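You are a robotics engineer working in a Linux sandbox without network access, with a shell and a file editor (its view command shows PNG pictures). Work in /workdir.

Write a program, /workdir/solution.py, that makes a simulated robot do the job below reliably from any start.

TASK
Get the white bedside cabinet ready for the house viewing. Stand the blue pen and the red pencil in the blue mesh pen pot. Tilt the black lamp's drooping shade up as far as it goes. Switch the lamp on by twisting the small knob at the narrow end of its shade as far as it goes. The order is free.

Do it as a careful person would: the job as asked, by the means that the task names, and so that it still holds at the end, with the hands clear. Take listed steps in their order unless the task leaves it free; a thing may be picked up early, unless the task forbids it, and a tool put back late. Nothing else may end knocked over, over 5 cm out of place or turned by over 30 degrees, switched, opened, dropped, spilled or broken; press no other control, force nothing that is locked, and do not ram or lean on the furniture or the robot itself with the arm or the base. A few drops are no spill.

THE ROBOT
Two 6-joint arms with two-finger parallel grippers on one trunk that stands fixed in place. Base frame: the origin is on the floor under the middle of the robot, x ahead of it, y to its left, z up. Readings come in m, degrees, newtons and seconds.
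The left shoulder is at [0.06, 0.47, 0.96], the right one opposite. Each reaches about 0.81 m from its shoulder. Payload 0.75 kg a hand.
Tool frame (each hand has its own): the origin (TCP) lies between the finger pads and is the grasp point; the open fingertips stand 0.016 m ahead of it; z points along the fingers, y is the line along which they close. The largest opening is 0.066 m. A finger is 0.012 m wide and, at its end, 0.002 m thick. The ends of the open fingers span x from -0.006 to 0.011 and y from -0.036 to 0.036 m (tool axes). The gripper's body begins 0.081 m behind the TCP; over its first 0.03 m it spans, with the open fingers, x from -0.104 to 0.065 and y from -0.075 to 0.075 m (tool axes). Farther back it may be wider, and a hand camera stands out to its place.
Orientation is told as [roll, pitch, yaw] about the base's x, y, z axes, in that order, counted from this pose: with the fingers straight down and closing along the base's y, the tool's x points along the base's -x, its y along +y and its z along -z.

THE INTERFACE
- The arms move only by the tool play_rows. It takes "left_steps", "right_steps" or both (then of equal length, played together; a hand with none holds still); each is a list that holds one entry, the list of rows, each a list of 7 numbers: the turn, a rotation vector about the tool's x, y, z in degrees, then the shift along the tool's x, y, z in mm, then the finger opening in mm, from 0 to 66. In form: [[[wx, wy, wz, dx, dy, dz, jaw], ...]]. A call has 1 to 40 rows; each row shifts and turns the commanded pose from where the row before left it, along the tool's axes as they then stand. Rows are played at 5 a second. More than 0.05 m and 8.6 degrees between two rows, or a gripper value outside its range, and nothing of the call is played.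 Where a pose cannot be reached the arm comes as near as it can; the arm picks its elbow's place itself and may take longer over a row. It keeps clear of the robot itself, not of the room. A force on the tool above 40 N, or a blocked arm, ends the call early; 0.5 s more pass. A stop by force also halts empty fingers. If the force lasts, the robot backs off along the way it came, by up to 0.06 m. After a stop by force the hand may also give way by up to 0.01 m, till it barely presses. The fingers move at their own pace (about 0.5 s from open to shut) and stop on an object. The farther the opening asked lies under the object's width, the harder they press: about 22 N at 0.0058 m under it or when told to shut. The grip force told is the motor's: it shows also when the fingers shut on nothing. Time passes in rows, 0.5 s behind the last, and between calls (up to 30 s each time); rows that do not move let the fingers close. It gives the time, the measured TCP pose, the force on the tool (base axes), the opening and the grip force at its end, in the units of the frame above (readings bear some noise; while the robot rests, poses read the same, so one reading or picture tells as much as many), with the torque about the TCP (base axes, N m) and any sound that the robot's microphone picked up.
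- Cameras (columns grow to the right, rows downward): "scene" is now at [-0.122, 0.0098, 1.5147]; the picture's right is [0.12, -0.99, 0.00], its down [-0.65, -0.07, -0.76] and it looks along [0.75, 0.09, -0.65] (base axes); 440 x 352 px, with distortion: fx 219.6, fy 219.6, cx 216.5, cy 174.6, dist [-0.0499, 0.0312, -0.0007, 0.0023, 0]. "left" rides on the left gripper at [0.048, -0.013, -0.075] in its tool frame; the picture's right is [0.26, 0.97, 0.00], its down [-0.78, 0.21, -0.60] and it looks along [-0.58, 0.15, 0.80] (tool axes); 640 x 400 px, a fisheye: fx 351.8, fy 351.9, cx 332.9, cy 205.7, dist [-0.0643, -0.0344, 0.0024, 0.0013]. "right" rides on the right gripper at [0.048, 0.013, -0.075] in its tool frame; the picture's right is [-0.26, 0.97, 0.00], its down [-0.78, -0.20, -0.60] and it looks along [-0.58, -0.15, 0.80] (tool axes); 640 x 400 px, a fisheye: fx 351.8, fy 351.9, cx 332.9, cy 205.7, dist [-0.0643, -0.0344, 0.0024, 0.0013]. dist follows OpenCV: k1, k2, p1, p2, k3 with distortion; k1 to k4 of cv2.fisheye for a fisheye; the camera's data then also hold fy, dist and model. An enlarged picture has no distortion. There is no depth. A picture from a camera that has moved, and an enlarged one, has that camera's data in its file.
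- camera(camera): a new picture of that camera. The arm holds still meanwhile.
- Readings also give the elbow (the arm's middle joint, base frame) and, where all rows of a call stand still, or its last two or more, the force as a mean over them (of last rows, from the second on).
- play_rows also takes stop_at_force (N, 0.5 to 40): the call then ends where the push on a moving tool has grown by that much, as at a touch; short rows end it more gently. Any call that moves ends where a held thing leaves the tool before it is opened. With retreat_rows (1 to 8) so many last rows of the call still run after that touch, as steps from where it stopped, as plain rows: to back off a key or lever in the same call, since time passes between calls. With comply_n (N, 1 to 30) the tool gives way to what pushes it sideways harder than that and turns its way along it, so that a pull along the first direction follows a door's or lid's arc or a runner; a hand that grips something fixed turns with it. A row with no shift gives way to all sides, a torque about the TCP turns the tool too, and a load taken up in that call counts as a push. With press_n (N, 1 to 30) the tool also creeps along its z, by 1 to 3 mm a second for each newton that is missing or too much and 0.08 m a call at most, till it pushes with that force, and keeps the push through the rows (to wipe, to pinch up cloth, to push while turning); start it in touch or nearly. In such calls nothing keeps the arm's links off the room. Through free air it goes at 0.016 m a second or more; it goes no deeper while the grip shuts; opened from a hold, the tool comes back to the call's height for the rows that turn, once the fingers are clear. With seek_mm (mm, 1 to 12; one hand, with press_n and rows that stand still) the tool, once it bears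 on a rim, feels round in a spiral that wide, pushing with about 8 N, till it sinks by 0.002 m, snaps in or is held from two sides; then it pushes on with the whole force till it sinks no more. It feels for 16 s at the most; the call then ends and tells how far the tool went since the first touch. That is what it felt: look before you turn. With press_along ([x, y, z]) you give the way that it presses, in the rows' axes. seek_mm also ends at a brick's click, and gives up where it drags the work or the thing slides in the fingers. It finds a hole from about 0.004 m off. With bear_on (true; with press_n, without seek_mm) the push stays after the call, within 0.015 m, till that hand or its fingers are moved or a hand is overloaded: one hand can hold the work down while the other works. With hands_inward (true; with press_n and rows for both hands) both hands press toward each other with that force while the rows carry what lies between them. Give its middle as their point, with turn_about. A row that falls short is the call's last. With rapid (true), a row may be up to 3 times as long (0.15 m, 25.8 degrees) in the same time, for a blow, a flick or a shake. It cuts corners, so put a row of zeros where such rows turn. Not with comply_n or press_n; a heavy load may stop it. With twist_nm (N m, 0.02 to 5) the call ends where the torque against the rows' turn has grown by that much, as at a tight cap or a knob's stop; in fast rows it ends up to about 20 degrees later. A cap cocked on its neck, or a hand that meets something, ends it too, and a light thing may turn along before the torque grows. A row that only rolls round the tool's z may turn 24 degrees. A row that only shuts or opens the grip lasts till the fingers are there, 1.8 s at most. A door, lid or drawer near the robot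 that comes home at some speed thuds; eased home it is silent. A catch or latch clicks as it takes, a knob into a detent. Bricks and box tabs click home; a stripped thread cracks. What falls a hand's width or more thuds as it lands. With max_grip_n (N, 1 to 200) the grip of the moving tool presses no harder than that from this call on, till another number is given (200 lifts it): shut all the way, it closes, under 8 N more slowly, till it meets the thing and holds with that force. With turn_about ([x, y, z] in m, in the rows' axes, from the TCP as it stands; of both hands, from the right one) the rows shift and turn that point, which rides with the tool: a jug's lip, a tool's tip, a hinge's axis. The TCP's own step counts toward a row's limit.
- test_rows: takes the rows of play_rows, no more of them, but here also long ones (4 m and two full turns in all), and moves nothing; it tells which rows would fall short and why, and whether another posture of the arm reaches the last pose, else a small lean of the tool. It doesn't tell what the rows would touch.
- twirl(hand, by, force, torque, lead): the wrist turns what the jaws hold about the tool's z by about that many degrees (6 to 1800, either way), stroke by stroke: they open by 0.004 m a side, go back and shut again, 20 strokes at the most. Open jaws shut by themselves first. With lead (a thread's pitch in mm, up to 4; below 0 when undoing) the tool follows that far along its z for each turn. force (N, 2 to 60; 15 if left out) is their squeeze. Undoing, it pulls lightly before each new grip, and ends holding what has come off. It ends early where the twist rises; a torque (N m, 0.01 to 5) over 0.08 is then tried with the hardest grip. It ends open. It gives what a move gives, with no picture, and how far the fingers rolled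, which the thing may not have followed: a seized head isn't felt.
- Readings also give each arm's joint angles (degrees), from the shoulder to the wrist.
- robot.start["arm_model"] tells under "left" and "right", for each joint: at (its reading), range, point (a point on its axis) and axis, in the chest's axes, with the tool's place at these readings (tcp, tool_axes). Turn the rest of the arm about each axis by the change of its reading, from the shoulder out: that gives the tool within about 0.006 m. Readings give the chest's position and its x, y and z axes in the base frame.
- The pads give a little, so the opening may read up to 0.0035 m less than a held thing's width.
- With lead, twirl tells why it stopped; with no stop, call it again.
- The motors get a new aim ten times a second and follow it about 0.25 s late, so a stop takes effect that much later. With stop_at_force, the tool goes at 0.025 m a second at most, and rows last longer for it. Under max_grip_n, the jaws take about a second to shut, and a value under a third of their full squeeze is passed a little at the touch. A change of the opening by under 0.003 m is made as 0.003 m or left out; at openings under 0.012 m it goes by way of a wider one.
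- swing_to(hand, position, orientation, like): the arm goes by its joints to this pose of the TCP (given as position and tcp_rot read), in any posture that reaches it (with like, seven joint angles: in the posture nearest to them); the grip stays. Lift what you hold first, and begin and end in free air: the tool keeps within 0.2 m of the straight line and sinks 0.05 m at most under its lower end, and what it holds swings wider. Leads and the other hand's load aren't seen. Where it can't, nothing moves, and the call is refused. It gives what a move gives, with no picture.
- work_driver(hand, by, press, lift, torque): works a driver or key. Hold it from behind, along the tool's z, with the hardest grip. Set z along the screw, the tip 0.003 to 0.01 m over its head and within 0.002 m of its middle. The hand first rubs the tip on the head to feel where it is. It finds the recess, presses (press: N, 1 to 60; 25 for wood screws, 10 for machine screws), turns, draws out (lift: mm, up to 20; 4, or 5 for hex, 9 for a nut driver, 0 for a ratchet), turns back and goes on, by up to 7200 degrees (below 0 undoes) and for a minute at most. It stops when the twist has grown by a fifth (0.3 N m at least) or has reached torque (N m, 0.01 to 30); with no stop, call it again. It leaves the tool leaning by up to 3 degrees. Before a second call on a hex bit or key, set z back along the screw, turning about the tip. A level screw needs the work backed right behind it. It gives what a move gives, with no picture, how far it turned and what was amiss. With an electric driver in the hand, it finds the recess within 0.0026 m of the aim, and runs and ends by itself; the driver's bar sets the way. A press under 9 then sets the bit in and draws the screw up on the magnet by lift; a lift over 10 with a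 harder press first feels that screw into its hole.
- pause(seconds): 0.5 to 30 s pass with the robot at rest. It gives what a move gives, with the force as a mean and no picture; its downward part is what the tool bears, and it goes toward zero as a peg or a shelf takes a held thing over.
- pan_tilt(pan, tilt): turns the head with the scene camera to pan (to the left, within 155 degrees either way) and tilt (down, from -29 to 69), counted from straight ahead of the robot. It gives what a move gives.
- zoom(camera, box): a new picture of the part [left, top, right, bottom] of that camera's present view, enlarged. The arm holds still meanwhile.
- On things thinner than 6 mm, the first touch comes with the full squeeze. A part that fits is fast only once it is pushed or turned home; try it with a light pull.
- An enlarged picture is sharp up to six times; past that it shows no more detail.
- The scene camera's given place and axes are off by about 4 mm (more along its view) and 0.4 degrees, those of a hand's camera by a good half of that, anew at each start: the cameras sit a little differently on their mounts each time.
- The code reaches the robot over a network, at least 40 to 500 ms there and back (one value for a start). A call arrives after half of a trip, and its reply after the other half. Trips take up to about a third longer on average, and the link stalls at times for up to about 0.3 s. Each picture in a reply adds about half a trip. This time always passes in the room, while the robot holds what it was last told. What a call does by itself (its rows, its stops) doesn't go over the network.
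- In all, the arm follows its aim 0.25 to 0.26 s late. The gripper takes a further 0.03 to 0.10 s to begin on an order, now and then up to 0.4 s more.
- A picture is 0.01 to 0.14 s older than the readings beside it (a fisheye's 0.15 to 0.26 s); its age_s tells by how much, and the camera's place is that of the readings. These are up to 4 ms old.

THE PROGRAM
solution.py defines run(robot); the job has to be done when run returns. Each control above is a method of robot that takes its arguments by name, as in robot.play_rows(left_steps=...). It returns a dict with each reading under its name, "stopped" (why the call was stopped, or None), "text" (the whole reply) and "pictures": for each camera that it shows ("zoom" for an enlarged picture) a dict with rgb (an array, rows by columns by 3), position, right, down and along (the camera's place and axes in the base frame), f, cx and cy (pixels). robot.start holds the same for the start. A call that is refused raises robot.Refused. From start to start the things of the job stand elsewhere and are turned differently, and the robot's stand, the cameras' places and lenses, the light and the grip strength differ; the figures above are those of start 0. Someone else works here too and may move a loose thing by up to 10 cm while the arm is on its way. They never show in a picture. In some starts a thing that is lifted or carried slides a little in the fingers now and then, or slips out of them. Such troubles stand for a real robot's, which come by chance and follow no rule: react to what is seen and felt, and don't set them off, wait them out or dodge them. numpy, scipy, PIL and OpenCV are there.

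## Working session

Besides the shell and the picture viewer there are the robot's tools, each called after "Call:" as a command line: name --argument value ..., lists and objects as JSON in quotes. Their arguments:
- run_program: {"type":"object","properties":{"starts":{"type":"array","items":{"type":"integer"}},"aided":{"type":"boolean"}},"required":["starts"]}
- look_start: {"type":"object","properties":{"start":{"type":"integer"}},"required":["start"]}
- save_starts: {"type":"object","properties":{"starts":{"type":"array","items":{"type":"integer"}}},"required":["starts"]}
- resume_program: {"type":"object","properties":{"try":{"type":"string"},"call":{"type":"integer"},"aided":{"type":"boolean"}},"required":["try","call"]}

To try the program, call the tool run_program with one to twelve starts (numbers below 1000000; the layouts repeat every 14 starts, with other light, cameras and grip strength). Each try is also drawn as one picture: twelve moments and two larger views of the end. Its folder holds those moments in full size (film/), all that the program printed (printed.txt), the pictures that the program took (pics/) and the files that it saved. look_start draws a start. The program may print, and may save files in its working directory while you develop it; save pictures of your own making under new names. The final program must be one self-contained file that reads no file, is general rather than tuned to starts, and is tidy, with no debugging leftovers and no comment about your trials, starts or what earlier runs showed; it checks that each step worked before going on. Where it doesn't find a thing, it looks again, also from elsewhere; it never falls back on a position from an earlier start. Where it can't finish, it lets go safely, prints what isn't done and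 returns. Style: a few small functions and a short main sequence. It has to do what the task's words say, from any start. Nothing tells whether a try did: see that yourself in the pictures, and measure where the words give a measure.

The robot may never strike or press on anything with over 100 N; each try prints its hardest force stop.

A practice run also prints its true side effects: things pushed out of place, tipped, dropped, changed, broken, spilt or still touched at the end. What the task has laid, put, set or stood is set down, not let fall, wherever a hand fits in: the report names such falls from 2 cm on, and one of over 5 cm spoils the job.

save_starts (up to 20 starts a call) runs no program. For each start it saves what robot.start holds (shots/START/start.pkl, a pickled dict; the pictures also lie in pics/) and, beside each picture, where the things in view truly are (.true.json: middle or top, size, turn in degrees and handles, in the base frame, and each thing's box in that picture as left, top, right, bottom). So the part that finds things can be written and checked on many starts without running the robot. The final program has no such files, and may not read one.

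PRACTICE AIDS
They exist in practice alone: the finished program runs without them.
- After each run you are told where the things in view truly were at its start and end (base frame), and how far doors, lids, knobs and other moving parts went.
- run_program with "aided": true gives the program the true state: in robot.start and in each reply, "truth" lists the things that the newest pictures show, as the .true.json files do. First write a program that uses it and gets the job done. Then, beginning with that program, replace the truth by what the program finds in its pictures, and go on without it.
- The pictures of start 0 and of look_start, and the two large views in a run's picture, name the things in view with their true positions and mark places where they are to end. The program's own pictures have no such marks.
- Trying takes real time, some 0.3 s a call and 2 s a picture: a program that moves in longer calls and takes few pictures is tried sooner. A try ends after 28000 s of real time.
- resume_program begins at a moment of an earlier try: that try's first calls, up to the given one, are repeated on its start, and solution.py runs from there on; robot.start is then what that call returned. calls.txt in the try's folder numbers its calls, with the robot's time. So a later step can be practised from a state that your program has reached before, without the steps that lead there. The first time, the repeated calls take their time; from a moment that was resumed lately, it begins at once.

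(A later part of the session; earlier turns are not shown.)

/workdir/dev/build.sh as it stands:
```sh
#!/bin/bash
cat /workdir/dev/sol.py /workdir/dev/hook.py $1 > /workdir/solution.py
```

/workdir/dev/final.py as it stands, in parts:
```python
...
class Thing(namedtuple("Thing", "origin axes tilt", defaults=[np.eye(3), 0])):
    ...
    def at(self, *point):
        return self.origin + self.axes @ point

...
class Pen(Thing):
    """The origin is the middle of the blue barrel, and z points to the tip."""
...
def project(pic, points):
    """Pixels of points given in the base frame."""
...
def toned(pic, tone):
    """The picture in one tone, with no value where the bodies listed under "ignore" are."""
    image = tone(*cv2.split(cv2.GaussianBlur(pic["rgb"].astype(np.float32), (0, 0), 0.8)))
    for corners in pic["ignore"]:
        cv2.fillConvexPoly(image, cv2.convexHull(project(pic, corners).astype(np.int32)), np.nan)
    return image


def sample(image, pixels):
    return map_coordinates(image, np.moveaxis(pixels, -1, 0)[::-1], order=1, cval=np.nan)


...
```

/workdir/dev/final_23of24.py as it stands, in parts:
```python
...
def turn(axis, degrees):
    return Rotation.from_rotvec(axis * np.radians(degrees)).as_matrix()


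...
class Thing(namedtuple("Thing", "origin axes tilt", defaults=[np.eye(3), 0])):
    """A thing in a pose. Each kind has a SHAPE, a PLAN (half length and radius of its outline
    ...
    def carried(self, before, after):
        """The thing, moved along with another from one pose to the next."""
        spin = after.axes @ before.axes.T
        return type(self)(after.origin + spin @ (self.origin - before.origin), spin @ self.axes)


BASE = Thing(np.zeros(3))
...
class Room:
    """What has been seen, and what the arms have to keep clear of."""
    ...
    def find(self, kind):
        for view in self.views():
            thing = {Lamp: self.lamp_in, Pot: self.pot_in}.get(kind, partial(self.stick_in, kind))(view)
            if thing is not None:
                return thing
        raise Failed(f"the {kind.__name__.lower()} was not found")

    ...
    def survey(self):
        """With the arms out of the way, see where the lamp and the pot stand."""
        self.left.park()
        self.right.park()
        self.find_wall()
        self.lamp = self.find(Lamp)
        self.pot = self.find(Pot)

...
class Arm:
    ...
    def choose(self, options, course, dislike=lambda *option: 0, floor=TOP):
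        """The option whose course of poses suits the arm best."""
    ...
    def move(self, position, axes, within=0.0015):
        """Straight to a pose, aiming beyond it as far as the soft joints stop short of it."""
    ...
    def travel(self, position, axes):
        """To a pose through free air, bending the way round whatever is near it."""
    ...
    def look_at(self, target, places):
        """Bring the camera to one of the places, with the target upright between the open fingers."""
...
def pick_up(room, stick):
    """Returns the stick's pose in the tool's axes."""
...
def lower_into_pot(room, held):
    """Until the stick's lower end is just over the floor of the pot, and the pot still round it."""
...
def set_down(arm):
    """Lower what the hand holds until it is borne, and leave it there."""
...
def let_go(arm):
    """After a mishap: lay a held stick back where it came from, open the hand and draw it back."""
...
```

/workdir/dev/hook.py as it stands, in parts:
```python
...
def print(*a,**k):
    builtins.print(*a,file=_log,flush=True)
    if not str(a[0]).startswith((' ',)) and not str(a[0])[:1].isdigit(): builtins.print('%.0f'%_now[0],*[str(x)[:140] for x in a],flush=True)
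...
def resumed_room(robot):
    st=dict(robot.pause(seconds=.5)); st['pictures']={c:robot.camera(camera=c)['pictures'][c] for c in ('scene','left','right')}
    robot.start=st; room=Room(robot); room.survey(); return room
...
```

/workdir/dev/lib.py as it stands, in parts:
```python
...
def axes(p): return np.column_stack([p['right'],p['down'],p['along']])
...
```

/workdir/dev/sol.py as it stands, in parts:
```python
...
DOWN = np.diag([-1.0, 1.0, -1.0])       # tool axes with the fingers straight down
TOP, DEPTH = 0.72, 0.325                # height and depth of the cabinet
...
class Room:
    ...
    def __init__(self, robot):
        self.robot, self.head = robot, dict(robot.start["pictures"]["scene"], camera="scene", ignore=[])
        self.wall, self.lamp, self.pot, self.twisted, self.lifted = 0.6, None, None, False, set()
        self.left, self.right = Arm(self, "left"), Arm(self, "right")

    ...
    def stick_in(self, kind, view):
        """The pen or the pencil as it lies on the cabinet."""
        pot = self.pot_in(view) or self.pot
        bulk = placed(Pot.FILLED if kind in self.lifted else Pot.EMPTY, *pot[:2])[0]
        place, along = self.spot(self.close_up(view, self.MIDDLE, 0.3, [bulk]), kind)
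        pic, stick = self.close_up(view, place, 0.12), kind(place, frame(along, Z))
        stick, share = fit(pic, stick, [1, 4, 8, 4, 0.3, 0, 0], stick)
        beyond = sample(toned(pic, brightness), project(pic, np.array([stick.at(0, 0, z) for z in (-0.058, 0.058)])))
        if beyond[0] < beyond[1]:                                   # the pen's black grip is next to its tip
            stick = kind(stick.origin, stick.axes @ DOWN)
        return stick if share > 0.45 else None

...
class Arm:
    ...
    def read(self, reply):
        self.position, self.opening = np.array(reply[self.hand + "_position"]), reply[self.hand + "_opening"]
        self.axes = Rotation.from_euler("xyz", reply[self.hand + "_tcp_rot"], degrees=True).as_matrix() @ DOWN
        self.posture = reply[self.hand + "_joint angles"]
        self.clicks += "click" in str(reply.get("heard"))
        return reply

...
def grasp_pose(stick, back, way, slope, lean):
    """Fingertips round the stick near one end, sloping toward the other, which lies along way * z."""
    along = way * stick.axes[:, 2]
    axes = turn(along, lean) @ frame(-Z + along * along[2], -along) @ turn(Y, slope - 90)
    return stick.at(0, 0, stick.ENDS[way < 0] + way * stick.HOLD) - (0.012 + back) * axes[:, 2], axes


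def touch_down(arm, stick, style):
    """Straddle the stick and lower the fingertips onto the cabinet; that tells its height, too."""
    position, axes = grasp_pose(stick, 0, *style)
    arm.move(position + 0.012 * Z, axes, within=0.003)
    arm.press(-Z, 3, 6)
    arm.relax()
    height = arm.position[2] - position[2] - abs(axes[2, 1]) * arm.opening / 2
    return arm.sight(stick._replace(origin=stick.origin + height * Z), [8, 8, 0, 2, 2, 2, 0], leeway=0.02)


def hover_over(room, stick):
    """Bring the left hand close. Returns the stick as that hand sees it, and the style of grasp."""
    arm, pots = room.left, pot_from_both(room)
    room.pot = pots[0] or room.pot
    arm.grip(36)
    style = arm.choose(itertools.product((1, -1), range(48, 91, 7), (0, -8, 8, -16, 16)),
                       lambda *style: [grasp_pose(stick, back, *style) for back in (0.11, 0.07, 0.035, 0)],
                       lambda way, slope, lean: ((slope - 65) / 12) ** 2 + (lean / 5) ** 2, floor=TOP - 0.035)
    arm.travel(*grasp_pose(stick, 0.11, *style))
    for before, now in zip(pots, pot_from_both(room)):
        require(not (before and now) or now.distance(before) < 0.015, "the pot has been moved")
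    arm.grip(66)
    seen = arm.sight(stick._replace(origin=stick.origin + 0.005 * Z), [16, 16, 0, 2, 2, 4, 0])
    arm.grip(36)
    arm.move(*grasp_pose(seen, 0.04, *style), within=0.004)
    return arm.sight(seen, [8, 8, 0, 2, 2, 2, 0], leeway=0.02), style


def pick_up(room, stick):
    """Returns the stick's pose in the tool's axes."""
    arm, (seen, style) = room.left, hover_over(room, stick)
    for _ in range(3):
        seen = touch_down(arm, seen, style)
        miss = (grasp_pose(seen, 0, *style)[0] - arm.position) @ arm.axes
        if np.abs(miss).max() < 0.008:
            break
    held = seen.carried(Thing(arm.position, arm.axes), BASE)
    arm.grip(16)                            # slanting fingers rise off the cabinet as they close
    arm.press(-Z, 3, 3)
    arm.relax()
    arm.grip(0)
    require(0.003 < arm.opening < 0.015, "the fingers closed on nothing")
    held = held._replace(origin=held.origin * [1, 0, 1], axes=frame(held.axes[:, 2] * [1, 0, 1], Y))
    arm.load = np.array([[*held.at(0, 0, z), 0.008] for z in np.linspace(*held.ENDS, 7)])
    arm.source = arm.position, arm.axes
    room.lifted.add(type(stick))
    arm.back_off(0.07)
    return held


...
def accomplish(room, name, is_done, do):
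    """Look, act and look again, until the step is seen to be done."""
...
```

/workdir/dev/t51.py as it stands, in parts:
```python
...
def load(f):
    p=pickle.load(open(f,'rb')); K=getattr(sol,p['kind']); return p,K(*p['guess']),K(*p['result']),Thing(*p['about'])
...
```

```bash
cd /workdir/dev; cat > t56.py <<'E'
import pickle,glob,sys,numpy as np
from final import *
out=[]
for f in sorted(glob.glob('/workdir/runs/0[1-3]*/fit*.pkl')):
    try: d=pickle.load(open(f,'rb'))
    except Exception: continue
    if d.get('kind')!='Pen' or list(d['spread'])!=[1,4,8,4,.3,0,0] or d['share']<.45: continue
    pic=d['pic']; s=Pen(*d['result']); im=toned(pic,brightness)
    pts=np.array([[[s.at(0,y,sg*z) for y in (0,-0.009,0.009)] for z in (0.052,0.058,0.064)] for sg in (-1,1)])
    v=sample(im,project(pic,pts)); old=v[1,1,0]-v[0,1,0]; new=np.diff((v@[4,-1,-1]).mean(1))[0]
    out.append((abs(new),new,old,f[14:],s.origin.round(3)))
out.sort(key=lambda r:np.nan_to_num(r[0]))
print(len(out),'disagree',sum(np.sign(r[1])!=np.sign(r[2]) for r in out))
for r in out[:12]: print('%.2f %.2f'%r[1:3],*r[3:])
E
python t56.py
```

```text
Traceback (most recent call last):
  File "/workdir/dev/t56.py", line 8, in <module>
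    pic=d['pic']; s=Pen(*d['result']); im=toned(pic,brightness)
                                          ~~~~~^^^^^^^^^^^^^^^^
  File "/workdir/dev/final.py", line 210, in toned
    for corners in pic["ignore"]:
                   ~~~^^^^^^^^^^
KeyError: 'ignore'
```

```bash
cd /workdir/dev; sed -i "s/pic=d\['pic'\]; s=Pen/pic={'ignore':[],**d['pic']}; s=Pen/" t56.py; python t56.py
```

```text
119 disagree 2
1.30 -0.10 024_start126/fit11.pkl [0.336 0.319 0.724]
1.43 -0.40 036_start70022/fit04.pkl [0.345 0.262 0.724]
1.65 0.16 027_start140/fit11.pkl [0.343 0.319 0.724]
1.81 0.32 017_start0/fit10.pkl [0.338 0.323 0.724]
1.85 0.33 019_start0/fit10.pkl [0.338 0.323 0.724]
1.92 0.36 020_start6/fit10.pkl [0.317 0.124 0.724]
1.93 0.41 028_start146/fit11.pkl [0.319 0.114 0.724]
1.97 0.38 021_start104/fit10.pkl [0.304 0.113 0.723]
2.01 0.36 023_start104/fit15.pkl [0.304 0.113 0.724]
2.03 0.43 026_start132/fit11.pkl [0.314 0.125 0.724]
2.05 0.31 023_start112/fit15.pkl [0.327 0.325 0.724]
2.06 0.41 024_start118/fit11.pkl [0.31  0.119 0.724]
```

```bash
cd /workdir/dev; python - <<'E'
s=open('final.py').read()
old='''        beyond = sample(toned(pic, brightness), project(pic, np.array([stick.at(0, 0, z) for z in (-0.058, 0.058)])))
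        if beyond[0] < beyond[1]:                                   # the pen's black grip is next to its tip
            stick = kind(stick.origin, stick.axes @ DOWN)
'''
new='''        across = np.array([[stick.at(0, y, z) for y in (-0.009, 0, 0.009)] for z in (-0.058, 0.058)])
        darkness = sample(toned(pic, brightness), project(pic, across)) @ [1, -4, 1]
        if darkness[0] > darkness[1]:       # the pen's grip, a black bar on a light ground, is next to its tip
            stick = kind(stick.origin, stick.axes @ DOWN)
'''
assert old in s; s=s.replace(old,new)
old='''        self.wall, self.lamp, self.pot, self.twisted, self.lifted = 0.6, None, None, False, set()
'''
new='''        self.wall, self.lamp, self.pot = 0.6, None, None
        self.twisted, self.lifted, self.grasped_at = False, set(), []
'''
assert old in s; s=s.replace(old,new)
old='''def touch_down(arm, stick, style):'''
new='''def grasp_dislike(room, stick, way, slope, lean):
    """Best is a moderate slope, at an end that is clear of the cabinet's edge and has not been tried in vain."""
    place = grasp_pose(stick, 0, way, 90, 0)[0]
    doubts = int(place[0] < room.wall - DEPTH) + sum(np.hypot(*(place - old)[:2]) < 0.025 for old in room.grasped_at)
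    return ((slope - 65) / 12) ** 2 + (lean / 5) ** 2 + 10 * doubts


def touch_down(arm, stick, style):'''
assert old in s; s=s.replace(old,new)
old='''                       lambda way, slope, lean: ((slope - 65) / 12) ** 2 + (lean / 5) ** 2, floor=TOP - 0.035)
'''
new='''                       partial(grasp_dislike, room, stick), floor=TOP - 0.035)
'''
assert old in s; s=s.replace(old,new)
old='''    arm, (seen, style) = room.left, hover_over(room, stick)
'''
new='''    arm, (seen, style) = room.left, hover_over(room, stick)
    room.grasped_at.append(grasp_pose(stick, 0, *style)[0])
'''
assert old in s; s=s.replace(old,new)
open('final.py','w').write(s)
E
awk 'length>120' final.py; cp final.py sol.py; cat > res1.py <<'E'
def run(robot):
    room = resumed_room(robot); room.lifted.add(Pen); print('  WALL', room.wall)
    print('done?', accomplish(room, 'pen', partial(is_in_pot, Pen), partial(put_in_pot, Pen)))
E
./build.sh res1.py; grep -h CHOOSE /workdir/runs/028_*/log.txt /workdir/runs/027_*/log.txt /workdir/runs/026_*/log.txt | grep -E 'CHOOSE \(-?1,' | cut -c1-70 | sort | uniq -c | sort -k7 -n | tail -30
```

```text
      1   CHOOSE (-1, 69, 0) cost 0.4 gaps [0.059 0.045 0.029 0.03 ] joints [[
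      1   CHOOSE (-1, 69, 0) cost 0.4 gaps [0.069 0.054 0.055 0.035] joints [[
      1   CHOOSE (1, 69, 0) cost 0.4 gaps [0.051 0.023 0.035 0.035] joints [[-
      1   CHOOSE (1, 69, 0) cost 0.4 gaps [0.066 0.051 0.036 0.035] joints [[-
      1   CHOOSE (-1, 69, 0) cost 0.5 gaps [0.057 0.043 0.028 0.031] joints [[
      1   CHOOSE (-1, 62, -16) cost 0.6 gaps [0.02  0.04  0.048 0.028] joints 
      1   CHOOSE (-1, 69, 0) cost 0.6 gaps [0.051 0.029 0.041 0.035] joints [[
      1   CHOOSE (1, 76, 0) cost 0.6 gaps [0.06  0.025 0.031 0.035] joints [[-
      1   CHOOSE (-1, 76, 0) cost 0.8 gaps [0.072 0.053 0.038 0.022] joints [[
      1   CHOOSE (1, 62, 0) cost 0.8 gaps [0.026 0.04  0.041 0.024] joints [[-
      1   CHOOSE (1, 76, 0) cost 0.8 gaps [0.08  0.088 0.069 0.035] joints [[-
      1   CHOOSE (1, 76, 0) cost 0.8 gaps [0.085 0.093 0.069 0.035] joints [[-
      1   CHOOSE (-1, 76, 0) cost 0.9 gaps [0.069 0.056 0.033 0.02 ] joints [[
      1   CHOOSE (1, 69, 0) cost 0.9 gaps [0.036 0.045 0.033 0.02 ] joints [[-
      1   CHOOSE (1, 62, -8) cost 1.0 gaps [0.02  0.028 0.032 0.031] joints [[
      1   CHOOSE (1, 62, 8) cost 1.0 gaps [0.046 0.035 0.027 0.018] joints [[-
      1   CHOOSE (1, 62, 8) cost 1.1 gaps [0.047 0.034 0.028 0.018] joints [[-
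      1   CHOOSE (-1, 69, 0) cost 1.4 gaps [0.03  0.041 0.029 0.022] joints [[
      2   CHOOSE (-1, 76, 0) cost 1.6 gaps [0.05  0.026 0.015 0.023] joints [[
      1   CHOOSE (1, 55, 0) cost 1.7 gaps [0.014 0.033 0.043 0.034] joints [[-
      1   CHOOSE (-1, 76, 16) cost 2.3 gaps [0.028 0.039 0.029 0.011] joints [
      1   CHOOSE (-1, 76, 16) cost 2.5 gaps [0.032 0.037 0.027 0.01 ] joints [
      1   CHOOSE (1, 76, 16) cost 2.6 gaps [0.034 0.037 0.027 0.01 ] joints [[
      1   CHOOSE (1, 69, 0) cost 2.9 gaps [0.026 0.033 0.011 0.015] joints [[-
      1   CHOOSE (1, 90, 0) cost 3.0 gaps [0.031 0.035 0.03  0.005] joints [[-
      1   CHOOSE (-1, 76, 16) cost 3.2 gaps [0.04  0.034 0.024 0.008] joints [
      1   CHOOSE (1, 69, 0) cost 3.2 gaps [0.028 0.029 0.009 0.015] joints [[-
      1   CHOOSE (-1, 76, 16) cost 3.5 gaps [0.026 0.034 0.024 0.008] joints [
      1   CHOOSE (1, 76, 16) cost 3.7 gaps [0.039 0.033 0.023 0.007] joints [[
      1   CHOOSE (-1, 76, 24) cost 6.0 gaps [0.023 0.029 0.02  0.008] joints [
```

Call:
resume_program --try "035_start70022" --call 89 --aided true

```text
start 70022: the program ran to its end; ended at 257 s after 87 calls; force stops 0; side effects: none; picture: runs/037_start70022/film.png
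truly, at the start (base frame, m): pen middle [0.403, 0.232, 0.725], turned -26.0 degrees; pen pot middle [0.536, 0.256, 0.769], turned -15.0 degrees; pencil middle [0.582, 0.065, 0.724], turned 157.0 degrees; lamp shade middle [0.497, -0.001, 0.986], turned to -28.0 degrees (shut -30.0, open 35.0); lamp switch middle [0.504, -0.053, 1.063], turned to -0.0 degrees (shut 0.0, open 90.0)
truly, at the end (base frame, m): pen middle [0.541, 0.253, 0.783], turned 113.0 degrees; pen pot middle [0.536, 0.256, 0.769], turned -15.0 degrees; pencil middle [0.582, 0.065, 0.724], turned 157.0 degrees; lamp shade middle [0.519, 0.003, 1.047], turned to 34.9 degrees (shut -30.0, open 35.0)
truly, parts that move: lamp shade turns from -30 (shut) to 35 (open) degrees: -28 at the start, -28 to 34.9 on the way, 34.9 at the end; lamp switch turns from 0 (shut) to 90 (open) degrees: -0 at the start, -0 to -0 on the way, 0 at the end; cabinet left door turns from 0 (shut) to 105 (open) degrees: 0 at the start, 0 to 0 on the way, 0 at the end; tide pools book cover turns from 0 (shut) to 180 (open) degrees: -0 at the start, -0 to -0 on the way, -0 at the end
253 done? True
```

```bash
cd /workdir/dev; cp final.py /workdir/solution.py; md5sum final.py /workdir/solution.py; grep -n "print(" final.py
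```

```text
f3a6305ab0a936f732fb0e58c7a0e434  final.py
f3a6305ab0a936f732fb0e58c7a0e434  /workdir/solution.py
921:            print(f"{name}: {trouble}")
938:    print("Not done: " + ", ".join(undone) if undone else "All done.")
```

Call:
run_program --starts '[80000,80001,80002,80003,80004,80005,80006,80007,80008,80009,80010,80011]'

```text
start 80000: the program ran to its end; ended at 475 s after 300 calls; force stops 0; side effects: none; picture: runs/038_start80000/film.png
truly, at the start (base frame, m): pen middle [0.316, 0.212, 0.725], turned -139.0 degrees; pen pot middle [0.544, 0.207, 0.769], turned -84.0 degrees; pencil middle [0.354, 0.067, 0.724], turned 19.0 degrees; lamp shade middle [0.447, -0.001, 0.986], turned to -28.0 degrees (shut -30.0, open 35.0); lamp switch middle [0.454, -0.053, 1.063], turned to -0.0 degrees (shut 0.0, open 90.0); desk lamp middle [0.46, -0.095, 0.871], turned -82.0 degrees
truly, at the end (base frame, m): pen middle [0.545, 0.202, 0.782], turned 142.0 degrees; pen pot middle [0.543, 0.208, 0.769], turned -84.0 degrees; pencil middle [0.559, 0.205, 0.795], turned 143.0 degrees; lamp shade middle [0.472, 0.0, 1.047], turned to 34.7 degrees (shut -30.0, open 35.0)
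truly, parts that move: lamp shade turns from -30 (shut) to 35 (open) degrees: -28 at the start, -28.3 to 35 on the way, 34.7 at the end; lamp switch turns from 0 (shut) to 90 (open) degrees: -0 at the start, -0 to 90 on the way, 90 at the end; cabinet left door turns from 0 (shut) to 105 (open) degrees: 0 at the start, 0 to 0 on the way, 0 at the end; tide pools book cover turns from 0 (shut) to 180 (open) degrees: -0 at the start, -0 to -0 on the way, -0 at the end; cabinet right door turns from 0 (shut) to 105 (open) degrees: 0 at the start, 0 to 0 on the way, 0 at the end
All done.

start 80001: the program ran to its end; ended at 502 s after 309 calls; force stops 0; side effects: none; picture: runs/038_start80001/film.png
truly, at the start (base frame, m): pen middle [0.34, 0.121, 0.725], turned 119.0 degrees; pen pot middle [0.408, 0.267, 0.769], turned 179.0 degrees; pencil middle [0.557, 0.085, 0.724], turned 108.0 degrees; lamp shade middle [0.447, -0.001, 0.986], turned to -28.0 degrees (shut -30.0, open 35.0); lamp switch middle [0.454, -0.053, 1.063], turned to -0.0 degrees (shut 0.0, open 90.0); desk lamp middle [0.46, -0.095, 0.871], turned -82.0 degrees
truly, at the end (base frame, m): pen middle [0.408, 0.261, 0.784], turned -58.0 degrees; pen pot middle [0.407, 0.267, 0.769], turned 179.0 degrees; pencil middle [0.429, 0.255, 0.8], turned -81.0 degrees; lamp shade middle [0.476, 0.001, 1.047], turned to 34.8 degrees (shut -30.0, open 35.0)
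truly, parts that move: lamp shade turns from -30 (shut) to 35 (open) degrees: -28 at the start, -28.3 to 35 on the way, 34.8 at the end; lamp switch turns from 0 (shut) to 90 (open) degrees: -0 at the start, -0 to 90 on the way, 90 at the end; tide pools book cover turns from 0 (shut) to 180 (open) degrees: -0 at the start, -0 to -0 on the way, -0 at the end; cabinet left door turns from 0 (shut) to 105 (open) degrees: 0 at the start, 0 to 0 on the way, 0 at the end; cabinet right door turns from 0 (shut) to 105 (open) degrees: 0 at the start, 0 to 0 on the way, 0 at the end
All done.

start 80002: the program ran to its end; ended at 428 s after 307 calls; force stops 0; side effects: none; picture: runs/038_start80002/film.png
truly, at the start (base frame, m): pen middle [0.332, 0.113, 0.725], turned -26.0 degrees; pen pot middle [0.374, 0.268, 0.769], turned 60.0 degrees; pencil middle [0.506, 0.122, 0.724], turned -3.0 degrees; lamp shade middle [0.447, -0.001, 0.986], turned to -28.0 degrees (shut -30.0, open 35.0); lamp switch middle [0.454, -0.053, 1.063], turned to -0.0 degrees (shut 0.0, open 90.0); desk lamp middle [0.46, -0.095, 0.871], turned -82.0 degrees
truly, at the end (base frame, m): pen middle [0.374, 0.263, 0.782], turned 116.0 degrees; pen pot middle [0.373, 0.268, 0.769], turned 60.0 degrees; pencil middle [0.392, 0.257, 0.798], turned 100.0 degrees; lamp shade middle [0.465, 0.001, 1.047], turned to 34.8 degrees (shut -30.0, open 35.0)
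truly, parts that move: lamp shade turns from -30 (shut) to 35 (open) degrees: -28 at the start, -28.3 to 35 on the way, 34.8 at the end; lamp switch turns from 0 (shut) to 90 (open) degrees: -0 at the start, -0 to 90 on the way, 90 at the end; cabinet left door turns from 0 (shut) to 105 (open) degrees: 0 at the start, 0 to 0 on the way, 0 at the end; tide pools book cover turns from 0 (shut) to 180 (open) degrees: -0 at the start, -0 to -0 on the way, -0 at the end; cabinet right door turns from 0 (shut) to 105 (open) degrees: 0 at the start, 0 to 0 on the way, 0 at the end
All done.

start 80003: the program ran to its end; ended at 415 s after 296 calls; force stops 0; side effects: none; picture: runs/038_start80003/film.png
truly, at the start (base frame, m): pen middle [0.36, 0.333, 0.725], turned 63.0 degrees; pen pot middle [0.489, 0.134, 0.769], turned 17.0 degrees; pencil middle [0.363, 0.165, 0.724], turned -100.0 degrees; lamp shade middle [0.447, 0.049, 0.986], turned to -28.0 degrees (shut -30.0, open 35.0); chest-side window middle [0.666, -0.695, 1.165], slid to -0.0 (shut 0.0, open 0.5)
truly, at the end (base frame, m): pen middle [0.489, 0.128, 0.782], turned 96.0 degrees; pen pot middle [0.489, 0.134, 0.769], turned 17.0 degrees; pencil middle [0.5, 0.12, 0.796], turned 94.0 degrees; lamp shade middle [0.462, 0.054, 1.047], turned to 34.5 degrees (shut -30.0, open 35.0)
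truly, parts that move: lamp shade turns from -30 (shut) to 35 (open) degrees: -28 at the start, -28.3 to 35 on the way, 34.5 at the end; chest-side window slides from 0 (shut) to 500 (open) mm: -0 at the start, -0 to -0 on the way, -0 at the end; lamp switch turns from 0 (shut) to 90 (open) degrees: -0 at the start, -0 to 90 on the way, 90 at the end; tide pools book cover turns from 0 (shut) to 180 (open) degrees: -0 at the start, -0 to -0 on the way, -0 at the end; cabinet left door turns from 0 (shut) to 105 (open) degrees: 0 at the start, 0 to 0 on the way, 0 at the end; cabinet right door turns from 0 (shut) to 105 (open) degrees: 0 at the start, 0 to 0 on the way, 0 at the end
All done.

start 80004: the program ran to its end; ended at 461 s after 349 calls; force stops 0; side effects: none; picture: runs/038_start80004/film.png
truly, at the start (base frame, m): pen middle [0.403, 0.232, 0.725], turned -26.0 degrees; pen pot middle [0.536, 0.256, 0.769], turned -15.0 degrees; pencil middle [0.582, 0.065, 0.724], turned 157.0 degrees; lamp shade middle [0.497, -0.001, 0.986], turned to -28.0 degrees (shut -30.0, open 35.0); lamp switch middle [0.504, -0.053, 1.063], turned to -0.0 degrees (shut 0.0, open 90.0)
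truly, at the end (base frame, m): pen middle [0.536, 0.25, 0.782], turned 109.0 degrees; pen pot middle [0.536, 0.256, 0.769], turned -15.0 degrees; pencil middle [0.551, 0.243, 0.798], turned -82.0 degrees; lamp shade middle [0.517, 0.001, 1.047], turned to 34.8 degrees (shut -30.0, open 35.0)
truly, parts that move: lamp shade turns from -30 (shut) to 35 (open) degrees: -28 at the start, -28.3 to 35 on the way, 34.8 at the end; lamp switch turns from 0 (shut) to 90 (open) degrees: -0 at the start, -0 to 90 on the way, 90 at the end; tide pools book cover turns from 0 (shut) to 180 (open) degrees: -0 at the start, -0 to -0 on the way, -0 at the end; cabinet left door turns from 0 (shut) to 105 (open) degrees: 0 at the start, 0 to 0 on the way, 0 at the end; cabinet right door turns from 0 (shut) to 105 (open) degrees: 0 at the start, 0 to 0 on the way, 0 at the end
standing the pen in the pot: the left hand does not see the pen where it was
All done.

start 80005: the program ran to its end; ended at 464 s after 279 calls; force stops 0; side effects: none; picture: runs/038_start80005/film.png
truly, at the start (base frame, m): pen middle [0.479, 0.152, 0.725], turned -19.0 degrees; pen pot middle [0.349, 0.292, 0.769], turned 41.0 degrees; pencil middle [0.334, 0.059, 0.724], turned 75.0 degrees; lamp shade middle [0.447, -0.001, 0.986], turned to -28.0 degrees (shut -30.0, open 35.0); lamp switch middle [0.454, -0.053, 1.063], turned to -0.0 degrees (shut 0.0, open 90.0); desk lamp middle [0.46, -0.095, 0.871], turned -82.0 degrees
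truly, at the end (base frame, m): pen middle [0.347, 0.287, 0.783], turned 120.0 degrees; pen pot middle [0.347, 0.293, 0.769], turned 42.0 degrees; pencil middle [0.364, 0.281, 0.797], turned -70.0 degrees; lamp shade middle [0.462, 0.002, 1.047], turned to 34.9 degrees (shut -30.0, open 35.0)
truly, parts that move: lamp shade turns from -30 (shut) to 35 (open) degrees: -28 at the start, -28.3 to 35 on the way, 34.9 at the end; lamp switch turns from 0 (shut) to 90 (open) degrees: -0 at the start, -0 to 90 on the way, 90 at the end; cabinet left door turns from 0 (shut) to 105 (open) degrees: 0 at the start, 0 to 0 on the way, 0 at the end; tide pools book cover turns from 0 (shut) to 180 (open) degrees: -0 at the start, -0 to -0 on the way, -0 at the end; cabinet right door turns from 0 (shut) to 105 (open) degrees: 0 at the start, 0 to 0 on the way, 0 at the end
All done.

start 80006: the program ran to its end; ended at 411 s after 297 calls; force stops 0; side effects: none; picture: runs/038_start80006/film.png
truly, at the start (base frame, m): pen middle [0.388, 0.162, 0.725], turned 79.0 degrees; pen pot middle [0.495, 0.147, 0.769], turned 153.0 degrees; pencil middle [0.303, 0.04, 0.724], turned 103.0 degrees; lamp shade middle [0.447, -0.001, 0.986], turned to -28.0 degrees (shut -30.0, open 35.0); lamp switch middle [0.454, -0.053, 1.063], turned to -0.0 degrees (shut 0.0, open 90.0); desk lamp middle [0.46, -0.095, 0.871], turned -82.0 degrees
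truly, at the end (base frame, m): pen middle [0.493, 0.141, 0.783], turned 100.0 degrees; pen pot middle [0.495, 0.147, 0.769], turned 153.0 degrees; pencil middle [0.503, 0.131, 0.796], turned -83.0 degrees; lamp shade middle [0.471, 0.002, 1.047], turned to 34.6 degrees (shut -30.0, open 35.0)
truly, parts that move: lamp shade turns from -30 (shut) to 35 (open) degrees: -28 at the start, -28.3 to 35 on the way, 34.6 at the end; lamp switch turns from 0 (shut) to 90 (open) degrees: -0 at the start, -0 to 90 on the way, 90 at the end; tide pools book cover turns from 0 (shut) to 180 (open) degrees: -0 at the start, -0 to -0 on the way, -0 at the end; cabinet left door turns from 0 (shut) to 105 (open) degrees: 0 at the start, 0 to 0 on the way, 0 at the end; cabinet right door turns from 0 (shut) to 105 (open) degrees: 0 at the start, 0 to 0 on the way, 0 at the end
All done.

start 80007: the program ran to its end; ended at 545 s after 319 calls; force stops 0; side effects: none; picture: runs/038_start80007/film.png
truly, at the start (base frame, m): pen middle [0.309, 0.067, 0.725], turned 94.0 degrees; pen pot middle [0.396, 0.275, 0.769], turned 31.0 degrees; pencil middle [0.467, 0.096, 0.724], turned -66.0 degrees; lamp shade middle [0.447, -0.001, 0.986], turned to -28.0 degrees (shut -30.0, open 35.0); lamp switch middle [0.454, -0.053, 1.063], turned to -0.0 degrees (shut 0.0, open 90.0)
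truly, at the end (base frame, m): pen middle [0.392, 0.269, 0.782], turned 103.0 degrees; pen pot middle [0.394, 0.276, 0.769], turned 31.0 degrees; pencil middle [0.406, 0.262, 0.796], turned 97.0 degrees; lamp shade middle [0.466, 0.002, 1.047], turned to 34.7 degrees (shut -30.0, open 35.0)
truly, parts that move: lamp shade turns from -30 (shut) to 35 (open) degrees: -28 at the start, -28.4 to 35 on the way, 34.7 at the end; lamp switch turns from 0 (shut) to 90 (open) degrees: -0 at the start, -0 to 90 on the way, 90 at the end; cabinet left door turns from 0 (shut) to 105 (open) degrees: 0 at the start, 0 to 0 on the way, 0 at the end; tide pools book cover turns from 0 (shut) to 180 (open) degrees: -0 at the start, -0 to -0 on the way, -0 at the end; cabinet right door turns from 0 (shut) to 105 (open) degrees: 0 at the start, 0 to 0 on the way, 0 at the end
standing the pen in the pot: the left hand does not see the pen where it was
All done.

start 80008: the program ran to its end; ended at 407 s after 290 calls; force stops 0; side effects: none; picture: runs/038_start80008/film.png
truly, at the start (base frame, m): pen middle [0.389, 0.158, 0.725], turned 89.0 degrees; pen pot middle [0.562, 0.271, 0.769], turned -159.0 degrees; pencil middle [0.335, 0.039, 0.724], turned 161.0 degrees; lamp shade middle [0.447, -0.001, 0.986], turned to -28.0 degrees (shut -30.0, open 35.0); lamp switch middle [0.454, -0.053, 1.063], turned to -0.0 degrees (shut 0.0, open 90.0); desk lamp middle [0.46, -0.095, 0.871], turned -82.0 degrees
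truly, at the end (base frame, m): pen middle [0.563, 0.265, 0.783], turned -18.0 degrees; pen pot middle [0.559, 0.271, 0.769], turned -159.0 degrees; pencil middle [0.576, 0.27, 0.796], turned -18.0 degrees; lamp shade middle [0.464, 0.003, 1.047], turned to 34.9 degrees (shut -30.0, open 35.0)
truly, parts that move: lamp shade turns from -30 (shut) to 35 (open) degrees: -28 at the start, -28.3 to 35 on the way, 34.9 at the end; lamp switch turns from 0 (shut) to 90 (open) degrees: -0 at the start, -0 to 90 on the way, 90 at the end; cabinet left door turns from 0 (shut) to 105 (open) degrees: 0 at the start, 0 to 0 on the way, 0 at the end; tide pools book cover turns from 0 (shut) to 180 (open) degrees: -0 at the start, -0 to -0 on the way, -0 at the end; cabinet right door turns from 0 (shut) to 105 (open) degrees: 0 at the start, 0 to 0 on the way, 0 at the end
All done.

start 80009: the program ran to its end; ended at 411 s after 289 calls; force stops 0; side effects: none; picture: runs/038_start80009/film.png
truly, at the start (base frame, m): pen middle [0.421, 0.257, 0.725], turned -130.0 degrees; pen pot middle [0.547, 0.213, 0.769], turned 128.0 degrees; pencil middle [0.333, 0.079, 0.724], turned 23.0 degrees; lamp shade middle [0.447, -0.001, 0.986], turned to -28.0 degrees (shut -30.0, open 35.0); lamp switch middle [0.454, -0.053, 1.063], turned to -0.0 degrees (shut 0.0, open 90.0); desk lamp middle [0.46, -0.095, 0.871], turned -82.0 degrees
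truly, at the end (base frame, m): pen middle [0.546, 0.203, 0.783], turned -42.0 degrees; pen pot middle [0.546, 0.213, 0.769], turned 128.0 degrees; pencil middle [0.563, 0.206, 0.797], turned -55.0 degrees; lamp shade middle [0.465, 0.003, 1.046], turned to 34.1 degrees (shut -30.0, open 35.0)
truly, parts that move: lamp shade turns from -30 (shut) to 35 (open) degrees: -28 at the start, -28.3 to 35 on the way, 34.1 at the end; lamp switch turns from 0 (shut) to 90 (open) degrees: -0 at the start, -0 to 90 on the way, 90 at the end; cabinet left door turns from 0 (shut) to 105 (open) degrees: 0 at the start, 0 to 0 on the way, 0 at the end; tide pools book cover turns from 0 (shut) to 180 (open) degrees: -0 at the start, -0 to -0 on the way, -0 at the end; cabinet right door turns from 0 (shut) to 105 (open) degrees: 0 at the start, 0 to 0 on the way, 0 at the end
All done.

start 80010: the program ran to its end; ended at 498 s after 301 calls; force stops 0; side effects: none; picture: runs/038_start80010/film.png
truly, at the start (base frame, m): pen middle [0.35, 0.306, 0.725], turned -23.0 degrees; pen pot middle [0.538, 0.269, 0.769], turned 44.0 degrees; pencil middle [0.438, 0.101, 0.724], turned -16.0 degrees; lamp shade middle [0.447, -0.001, 0.986], turned to -28.0 degrees (shut -30.0, open 35.0); lamp switch middle [0.454, -0.053, 1.063], turned to -0.0 degrees (shut 0.0, open 90.0); desk lamp middle [0.46, -0.095, 0.871], turned -82.0 degrees
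truly, at the end (base frame, m): pen middle [0.538, 0.262, 0.782], turned 134.0 degrees; pen pot middle [0.537, 0.269, 0.769], turned 44.0 degrees; pencil middle [0.553, 0.263, 0.796], turned 127.0 degrees; lamp shade middle [0.464, 0.004, 1.047], turned to 34.6 degrees (shut -30.0, open 35.0)
truly, parts that move: lamp shade turns from -30 (shut) to 35 (open) degrees: -28 at the start, -28.3 to 35 on the way, 34.6 at the end; lamp switch turns from 0 (shut) to 90 (open) degrees: -0 at the start, -0 to 90 on the way, 90 at the end; cabinet left door turns from 0 (shut) to 105 (open) degrees: 0 at the start, 0 to 0 on the way, 0 at the end; tide pools book cover turns from 0 (shut) to 180 (open) degrees: -0 at the start, -0 to -0 on the way, -0 at the end; cabinet right door turns from 0 (shut) to 105 (open) degrees: 0 at the start, 0 to 0 on the way, 0 at the end
All done.

start 80011: the program ran to its end; ended at 389 s after 279 calls; force stops 0; side effects: none; picture: runs/038_start80011/film.png
truly, at the start (base frame, m): pen middle [0.48, 0.162, 0.725], turned 139.0 degrees; pen pot middle [0.432, 0.329, 0.769], turned -108.0 degrees; pencil middle [0.344, 0.049, 0.724], turned -92.0 degrees; lamp shade middle [0.447, 0.049, 0.986], turned to -28.0 degrees (shut -30.0, open 35.0); lamp switch middle [0.454, -0.003, 1.063], turned to -0.0 degrees (shut 0.0, open 90.0); desk lamp middle [0.46, -0.045, 0.871], turned -82.0 degrees
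truly, at the end (base frame, m): pen middle [0.43, 0.323, 0.783], turned -78.0 degrees; pen pot middle [0.431, 0.329, 0.769], turned -108.0 degrees; pencil middle [0.447, 0.313, 0.798], turned 85.0 degrees; lamp shade middle [0.463, 0.054, 1.047], turned to 34.5 degrees (shut -30.0, open 35.0)
truly, parts that move: lamp shade turns from -30 (shut) to 35 (open) degrees: -28 at the start, -28.3 to 35 on the way, 34.5 at the end; lamp switch turns from 0 (shut) to 90 (open) degrees: -0 at the start, -0 to 90 on the way, 90 at the end; tide pools book cover turns from 0 (shut) to 180 (open) degrees: -0 at the start, -0 to -0 on the way, -0 at the end; cabinet left door turns from 0 (shut) to 105 (open) degrees: 0 at the start, 0 to 0 on the way, 0 at the end; cabinet right door turns from 0 (shut) to 105 (open) degrees: 0 at the start, 0 to 0 on the way, 0 at the end
All done.
```

```bash
cd /workdir/dev; cp final.py final_edge.py; sed -n 40,66p /workdir/runs/038_start80008/calls.txt | cut -c1-150; echo; sed -n 40,66p /workdir/runs/038_start80010/calls.txt | cut -c1-100
```

```text
40 77.7 s play_rows
41 83.5 s play_rows
42 84.5 s play_rows
43 91.4 s play_rows
44 92.3 s play_rows
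45 93.3 s play_rows
46 93.3 s zoom
47 93.4 s zoom
48 93.5 s zoom
49 95.0 s zoom
50 95.5 s zoom
51 95.6 s zoom
52 95.7 s zoom
53 97.2 s zoom
54 97.6 s zoom
55 98.1 s zoom
56 98.4 s zoom
57 99.5 s play_rows
58 104.1 s play_rows
59 105.1 s play_rows
60 105.1 s zoom
61 105.5 s camera
62 105.7 s zoom
63 107.9 s play_rows
64 113.3 s play_rows
65 114.3 s play_rows
66 115.3 s play_rows

40 81.6 s swing_to
41 83.3 s play_rows
42 86.5 s play_rows
43 88.1 s play_rows
44 89.1 s swing_to
45 90.5 s play_rows
46 93.4 s play_rows
47 94.8 s play_rows
48 100.8 s play_rows
49 102.1 s play_rows
50 108.4 s play_rows
51 109.6 s play_rows
52 110.8 s play_rows
53 111.1 s zoom
54 111.6 s zoom
55 112.0 s zoom
56 113.8 s zoom
57 114.7 s zoom
58 115.2 s zoom
59 115.6 s zoom
60 117.4 s zoom
61 118.2 s zoom
62 119.0 s zoom
63 119.8 s zoom
64 121.2 s play_rows
65 126.2 s play_rows
66 127.4 s play_rows
```

```bash
cd /workdir/dev; cat > stress1.py <<'E'
def fetch(room, kind):
    for k in range(4):
        try:
            room.survey(); stick = room.find(kind)
            room.right.look_at(room.pot.at(0, 0, 0.12), itertools.product((0.24, 0.28), (-0.24, -0.18), (0.92, 0.97)))
            held = pick_up(room, stick)
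            return stick, held, k
        except (Failed, ValueError, room.robot.Refused) as e:
            print('   trouble', e); print('fetch:', e); let_go(room.left); let_go(room.right)
def lay(room, stick, held, centre, yaw):
    arm = room.left; pos, axes = arm.source
    lying = held.carried(BASE, Thing(pos, axes)); mid = lying.at(0, 0, sum(held.ENDS) / 2)
    now = np.degrees(np.arctan2(*lying.axes[1::-1, 2]))
    def pose(flip, up):
        spin = turn(Z, yaw + flip - now)
        return np.array([*centre, mid[2]]) + spin @ (pos - mid) + up * Z, spin @ axes
    flip, = arm.choose([(0,), (180,)], lambda f: [pose(f, u) for u in (0.08, 0.015)], floor=TOP - 0.035)
    arm.travel(*pose(flip, 0.08)); arm.move(*pose(flip, 0.015), within=0.004); set_down(arm)
def run(robot):
    room = Room(robot); accomplish(room, 'shade', shade_is_up, raise_shade)
    front = room.wall - 0.02 - DEPTH
    def places():
        p, l = room.pot.origin[:2], room.lamp.origin[:2]
        yield 'front overhang', (front + 0.025, 0.2), 10
        yield 'pot near', room.pot.origin[:2] + (-0.062, 0), 90
        yield 'pot right', room.pot.origin[:2] + (0, -0.062), 0
        yield 'left overhang', (front + 0.08 if p[0] > front + 0.17 else front + 0.22, l[1] + 0.445), 80
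        yield 'back', (room.wall - 0.075, l[1] + 0.2), 90
        yield 'lamp', l + (-0.03, 0.1), 20
    got = fetch(room, Pen)
    for name, centre, yaw in places():
        if not got: break
        try: lay(room, *got[:2], centre, yaw)
        except Failed as e:
            print('skip', name, e); continue
        got = fetch(room, Pen); print(name, 'fetched after', got and got[2], TRUTH.get('pen')[0])
    if got: lower_into_pot(room, got[1]); set_down(room.left)
E
./build.sh stress1.py; python - <<'E'
import glob,json
for f in sorted(glob.glob('/workdir/shots/*/pics/*scene.true.json'))[:2]:
    print(f,[ (t['name'],t['centre'],t.get('size')) for t in json.load(open(f)) ] if isinstance(json.load(open(f)),list) else json.load(open(f)).keys())
E
```

```text
/workdir/shots/0/pics/000_scene.true.json dict_keys(['time_s', 'things'])
/workdir/shots/1/pics/000_scene.true.json dict_keys(['time_s', 'things'])
```

```bash
cd /workdir/dev; python - <<'E'
import pickle,numpy as np
p=pickle.load(open('/workdir/runs/036_start70022/top.pkl','rb'))
for u,v in [(47,240),(409,238),(80,94),(383,94)]:
    d=p['along']+p['right']*(u-p['cx'])/p['f']+p['down']*(v-p['cy'])/p['f']; print((p['position']+d*(0.72-p['position'][2])/d[2]).round(3))
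E
```

```text
[0.315 0.343 0.72 ]
[ 0.313 -0.233  0.72 ]
[0.639 0.352 0.72 ]
[ 0.633 -0.235  0.72 ]
```

```bash
cd /workdir/dev; sed -i 's/l\[1\] + 0.445/l[1] + 0.395/' stress1.py; ./build.sh stress1.py
```

```text
(no output)
```

Call:
run_program --starts '[200,201,202]' --aided true

```text
start 200: the program ran to its end; ended at 663 s after 382 calls; force stops 1, the hardest at 45 N; side effects: none; picture: runs/039_start200/film.png
truly, at the start (base frame, m): pen middle [0.316, 0.212, 0.725], turned -139.0 degrees; pen pot middle [0.544, 0.207, 0.769], turned -84.0 degrees; pencil middle [0.354, 0.067, 0.724], turned 19.0 degrees; lamp shade middle [0.447, -0.001, 0.986], turned to -28.0 degrees (shut -30.0, open 35.0); lamp switch middle [0.454, -0.053, 1.063], turned to -0.0 degrees (shut 0.0, open 90.0); desk lamp middle [0.46, -0.095, 0.871], turned -82.0 degrees
truly, at the end (base frame, m): pen middle [0.549, 0.218, 0.782], turned 140.0 degrees; pen pot middle [0.548, 0.225, 0.769], turned -83.0 degrees; pencil middle [0.354, 0.067, 0.724], turned 19.0 degrees; lamp shade middle [0.471, 0.002, 1.047], turned to 34.9 degrees (shut -30.0, open 35.0); desk lamp middle [0.469, -0.093, 0.871], turned -91.0 degrees
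truly, parts that move: lamp shade turns from -30 (shut) to 35 (open) degrees: -28 at the start, -28.3 to 35 on the way, 34.9 at the end; lamp switch turns from 0 (shut) to 90 (open) degrees: -0 at the start, -0 to -0 on the way, 0 at the end; cabinet left door turns from 0 (shut) to 105 (open) degrees: 0 at the start, 0 to 0 on the way, 0 at the end; tide pools book cover turns from 0 (shut) to 180 (open) degrees: -0 at the start, -0 to -0 on the way, -0 at the end; cabinet right door turns from 0 (shut) to 105 (open) degrees: 0 at the start, 0 to 0 on the way, 0 at the end
247 front overhang fetched after 0 [0.319, 0.222, 0.784]
337 pot near fetched after 0 [0.473, 0.252, 0.779]
434 pot right fetched after 0 [0.499, 0.141, 0.777]
521 left overhang fetched after 0 [0.332, 0.333, 0.785]
534 skip back stopped in row 4 (left hand): the force on the tool passed its limit at 45 N (the readings are from after the stop); the commanded pose is n
630 lamp fetched after 0 [0.415, 0.0, 0.786]

start 201: the program ran to its end; ended at 864 s after 447 calls; force stops 0; side effects: none; picture: runs/039_start201/film.png
truly, at the start (base frame, m): pen middle [0.34, 0.121, 0.725], turned 119.0 degrees; pen pot middle [0.408, 0.267, 0.769], turned 179.0 degrees; pencil middle [0.557, 0.085, 0.724], turned 108.0 degrees; lamp shade middle [0.447, -0.001, 0.986], turned to -28.0 degrees (shut -30.0, open 35.0); lamp switch middle [0.454, -0.053, 1.063], turned to -0.0 degrees (shut 0.0, open 90.0); desk lamp middle [0.46, -0.095, 0.871], turned -82.0 degrees
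truly, at the end (base frame, m): pen middle [0.412, 0.268, 0.782], turned -58.0 degrees; pen pot middle [0.41, 0.274, 0.769], turned -178.0 degrees; pencil middle [0.535, 0.088, 0.724], turned 96.0 degrees; lamp shade middle [0.478, 0.003, 1.047], turned to 34.9 degrees (shut -30.0, open 35.0); desk lamp middle [0.473, -0.092, 0.871], turned -93.0 degrees
truly, parts that move: lamp shade turns from -30 (shut) to 35 (open) degrees: -28 at the start, -28.4 to 35 on the way, 34.9 at the end; lamp switch turns from 0 (shut) to 90 (open) degrees: -0 at the start, -0 to -0 on the way, 0 at the end; cabinet left door turns from 0 (shut) to 105 (open) degrees: 0 at the start, 0 to 0 on the way, 0 at the end; tide pools book cover turns from 0 (shut) to 180 (open) degrees: -0 at the start, -0 to -0 on the way, -0 at the end; cabinet right door turns from 0 (shut) to 105 (open) degrees: 0 at the start, 0 to 0 on the way, 0 at the end
269 front overhang fetched after 0 [0.286, 0.199, 0.793]
347 fetch: the left hand does not see the pen where it was
431 pot near fetched after 1 [0.287, 0.3, 0.78]
536 pot right fetched after 0 [0.436, 0.202, 0.79]
648 fetch: the pen was not found
722 left overhang fetched after 1 [0.486, 0.337, 0.783]
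825 back fetched after 0 [0.514, 0.131, 0.79]
825 skip lamp there is no room for the left hand

start 202: the program ran to its end; ended at 454 s after 278 calls; force stops 2, the hardest at 40 N; side effects: none; picture: runs/039_start202/film.png
truly, at the start (base frame, m): pen middle [0.332, 0.113, 0.725], turned -26.0 degrees; pen pot middle [0.374, 0.268, 0.769], turned 60.0 degrees; pencil middle [0.506, 0.122, 0.724], turned -3.0 degrees; lamp shade middle [0.447, -0.001, 0.986], turned to -28.0 degrees (shut -30.0, open 35.0); lamp switch middle [0.454, -0.053, 1.063], turned to -0.0 degrees (shut 0.0, open 90.0); desk lamp middle [0.46, -0.095, 0.871], turned -82.0 degrees
truly, at the end (base frame, m): pen middle [0.379, 0.257, 0.782], turned 108.0 degrees; pen pot middle [0.387, 0.265, 0.769], turned 62.0 degrees; pencil middle [0.499, 0.126, 0.724], turned -4.0 degrees; lamp shade middle [0.457, 0.002, 1.047], turned to 34.9 degrees (shut -30.0, open 35.0); desk lamp middle [0.466, -0.093, 0.871], turned -84.0 degrees
truly, parts that move: lamp shade turns from -30 (shut) to 35 (open) degrees: -28 at the start, -28.3 to 35 on the way, 34.9 at the end; lamp switch turns from 0 (shut) to 90 (open) degrees: -0 at the start, -0 to -0 on the way, 0 at the end; tide pools book cover turns from 0 (shut) to 180 (open) degrees: -0 at the start, -0 to -0 on the way, -0 at the end; cabinet left door turns from 0 (shut) to 105 (open) degrees: 0 at the start, 0 to 0 on the way, 0 at the end; cabinet right door turns from 0 (shut) to 105 (open) degrees: 0 at the start, 0 to 0 on the way, 0 at the end
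219 front overhang fetched after 0 [0.29, 0.213, 0.794]
229 skip pot near stopped in row 2 (left hand): the force on the tool passed its limit at 40 N (the readings are from after the stop); the commanded pose is n
240 skip pot right stopped in row 2 (left hand): the force on the tool passed its limit at 40 N (the readings are from after the stop); the commanded pose is n
335 left overhang fetched after 0 [0.483, 0.327, 0.79]
421 back fetched after 0 [0.52, 0.127, 0.79]
421 skip lamp there is no room for the left hand
```

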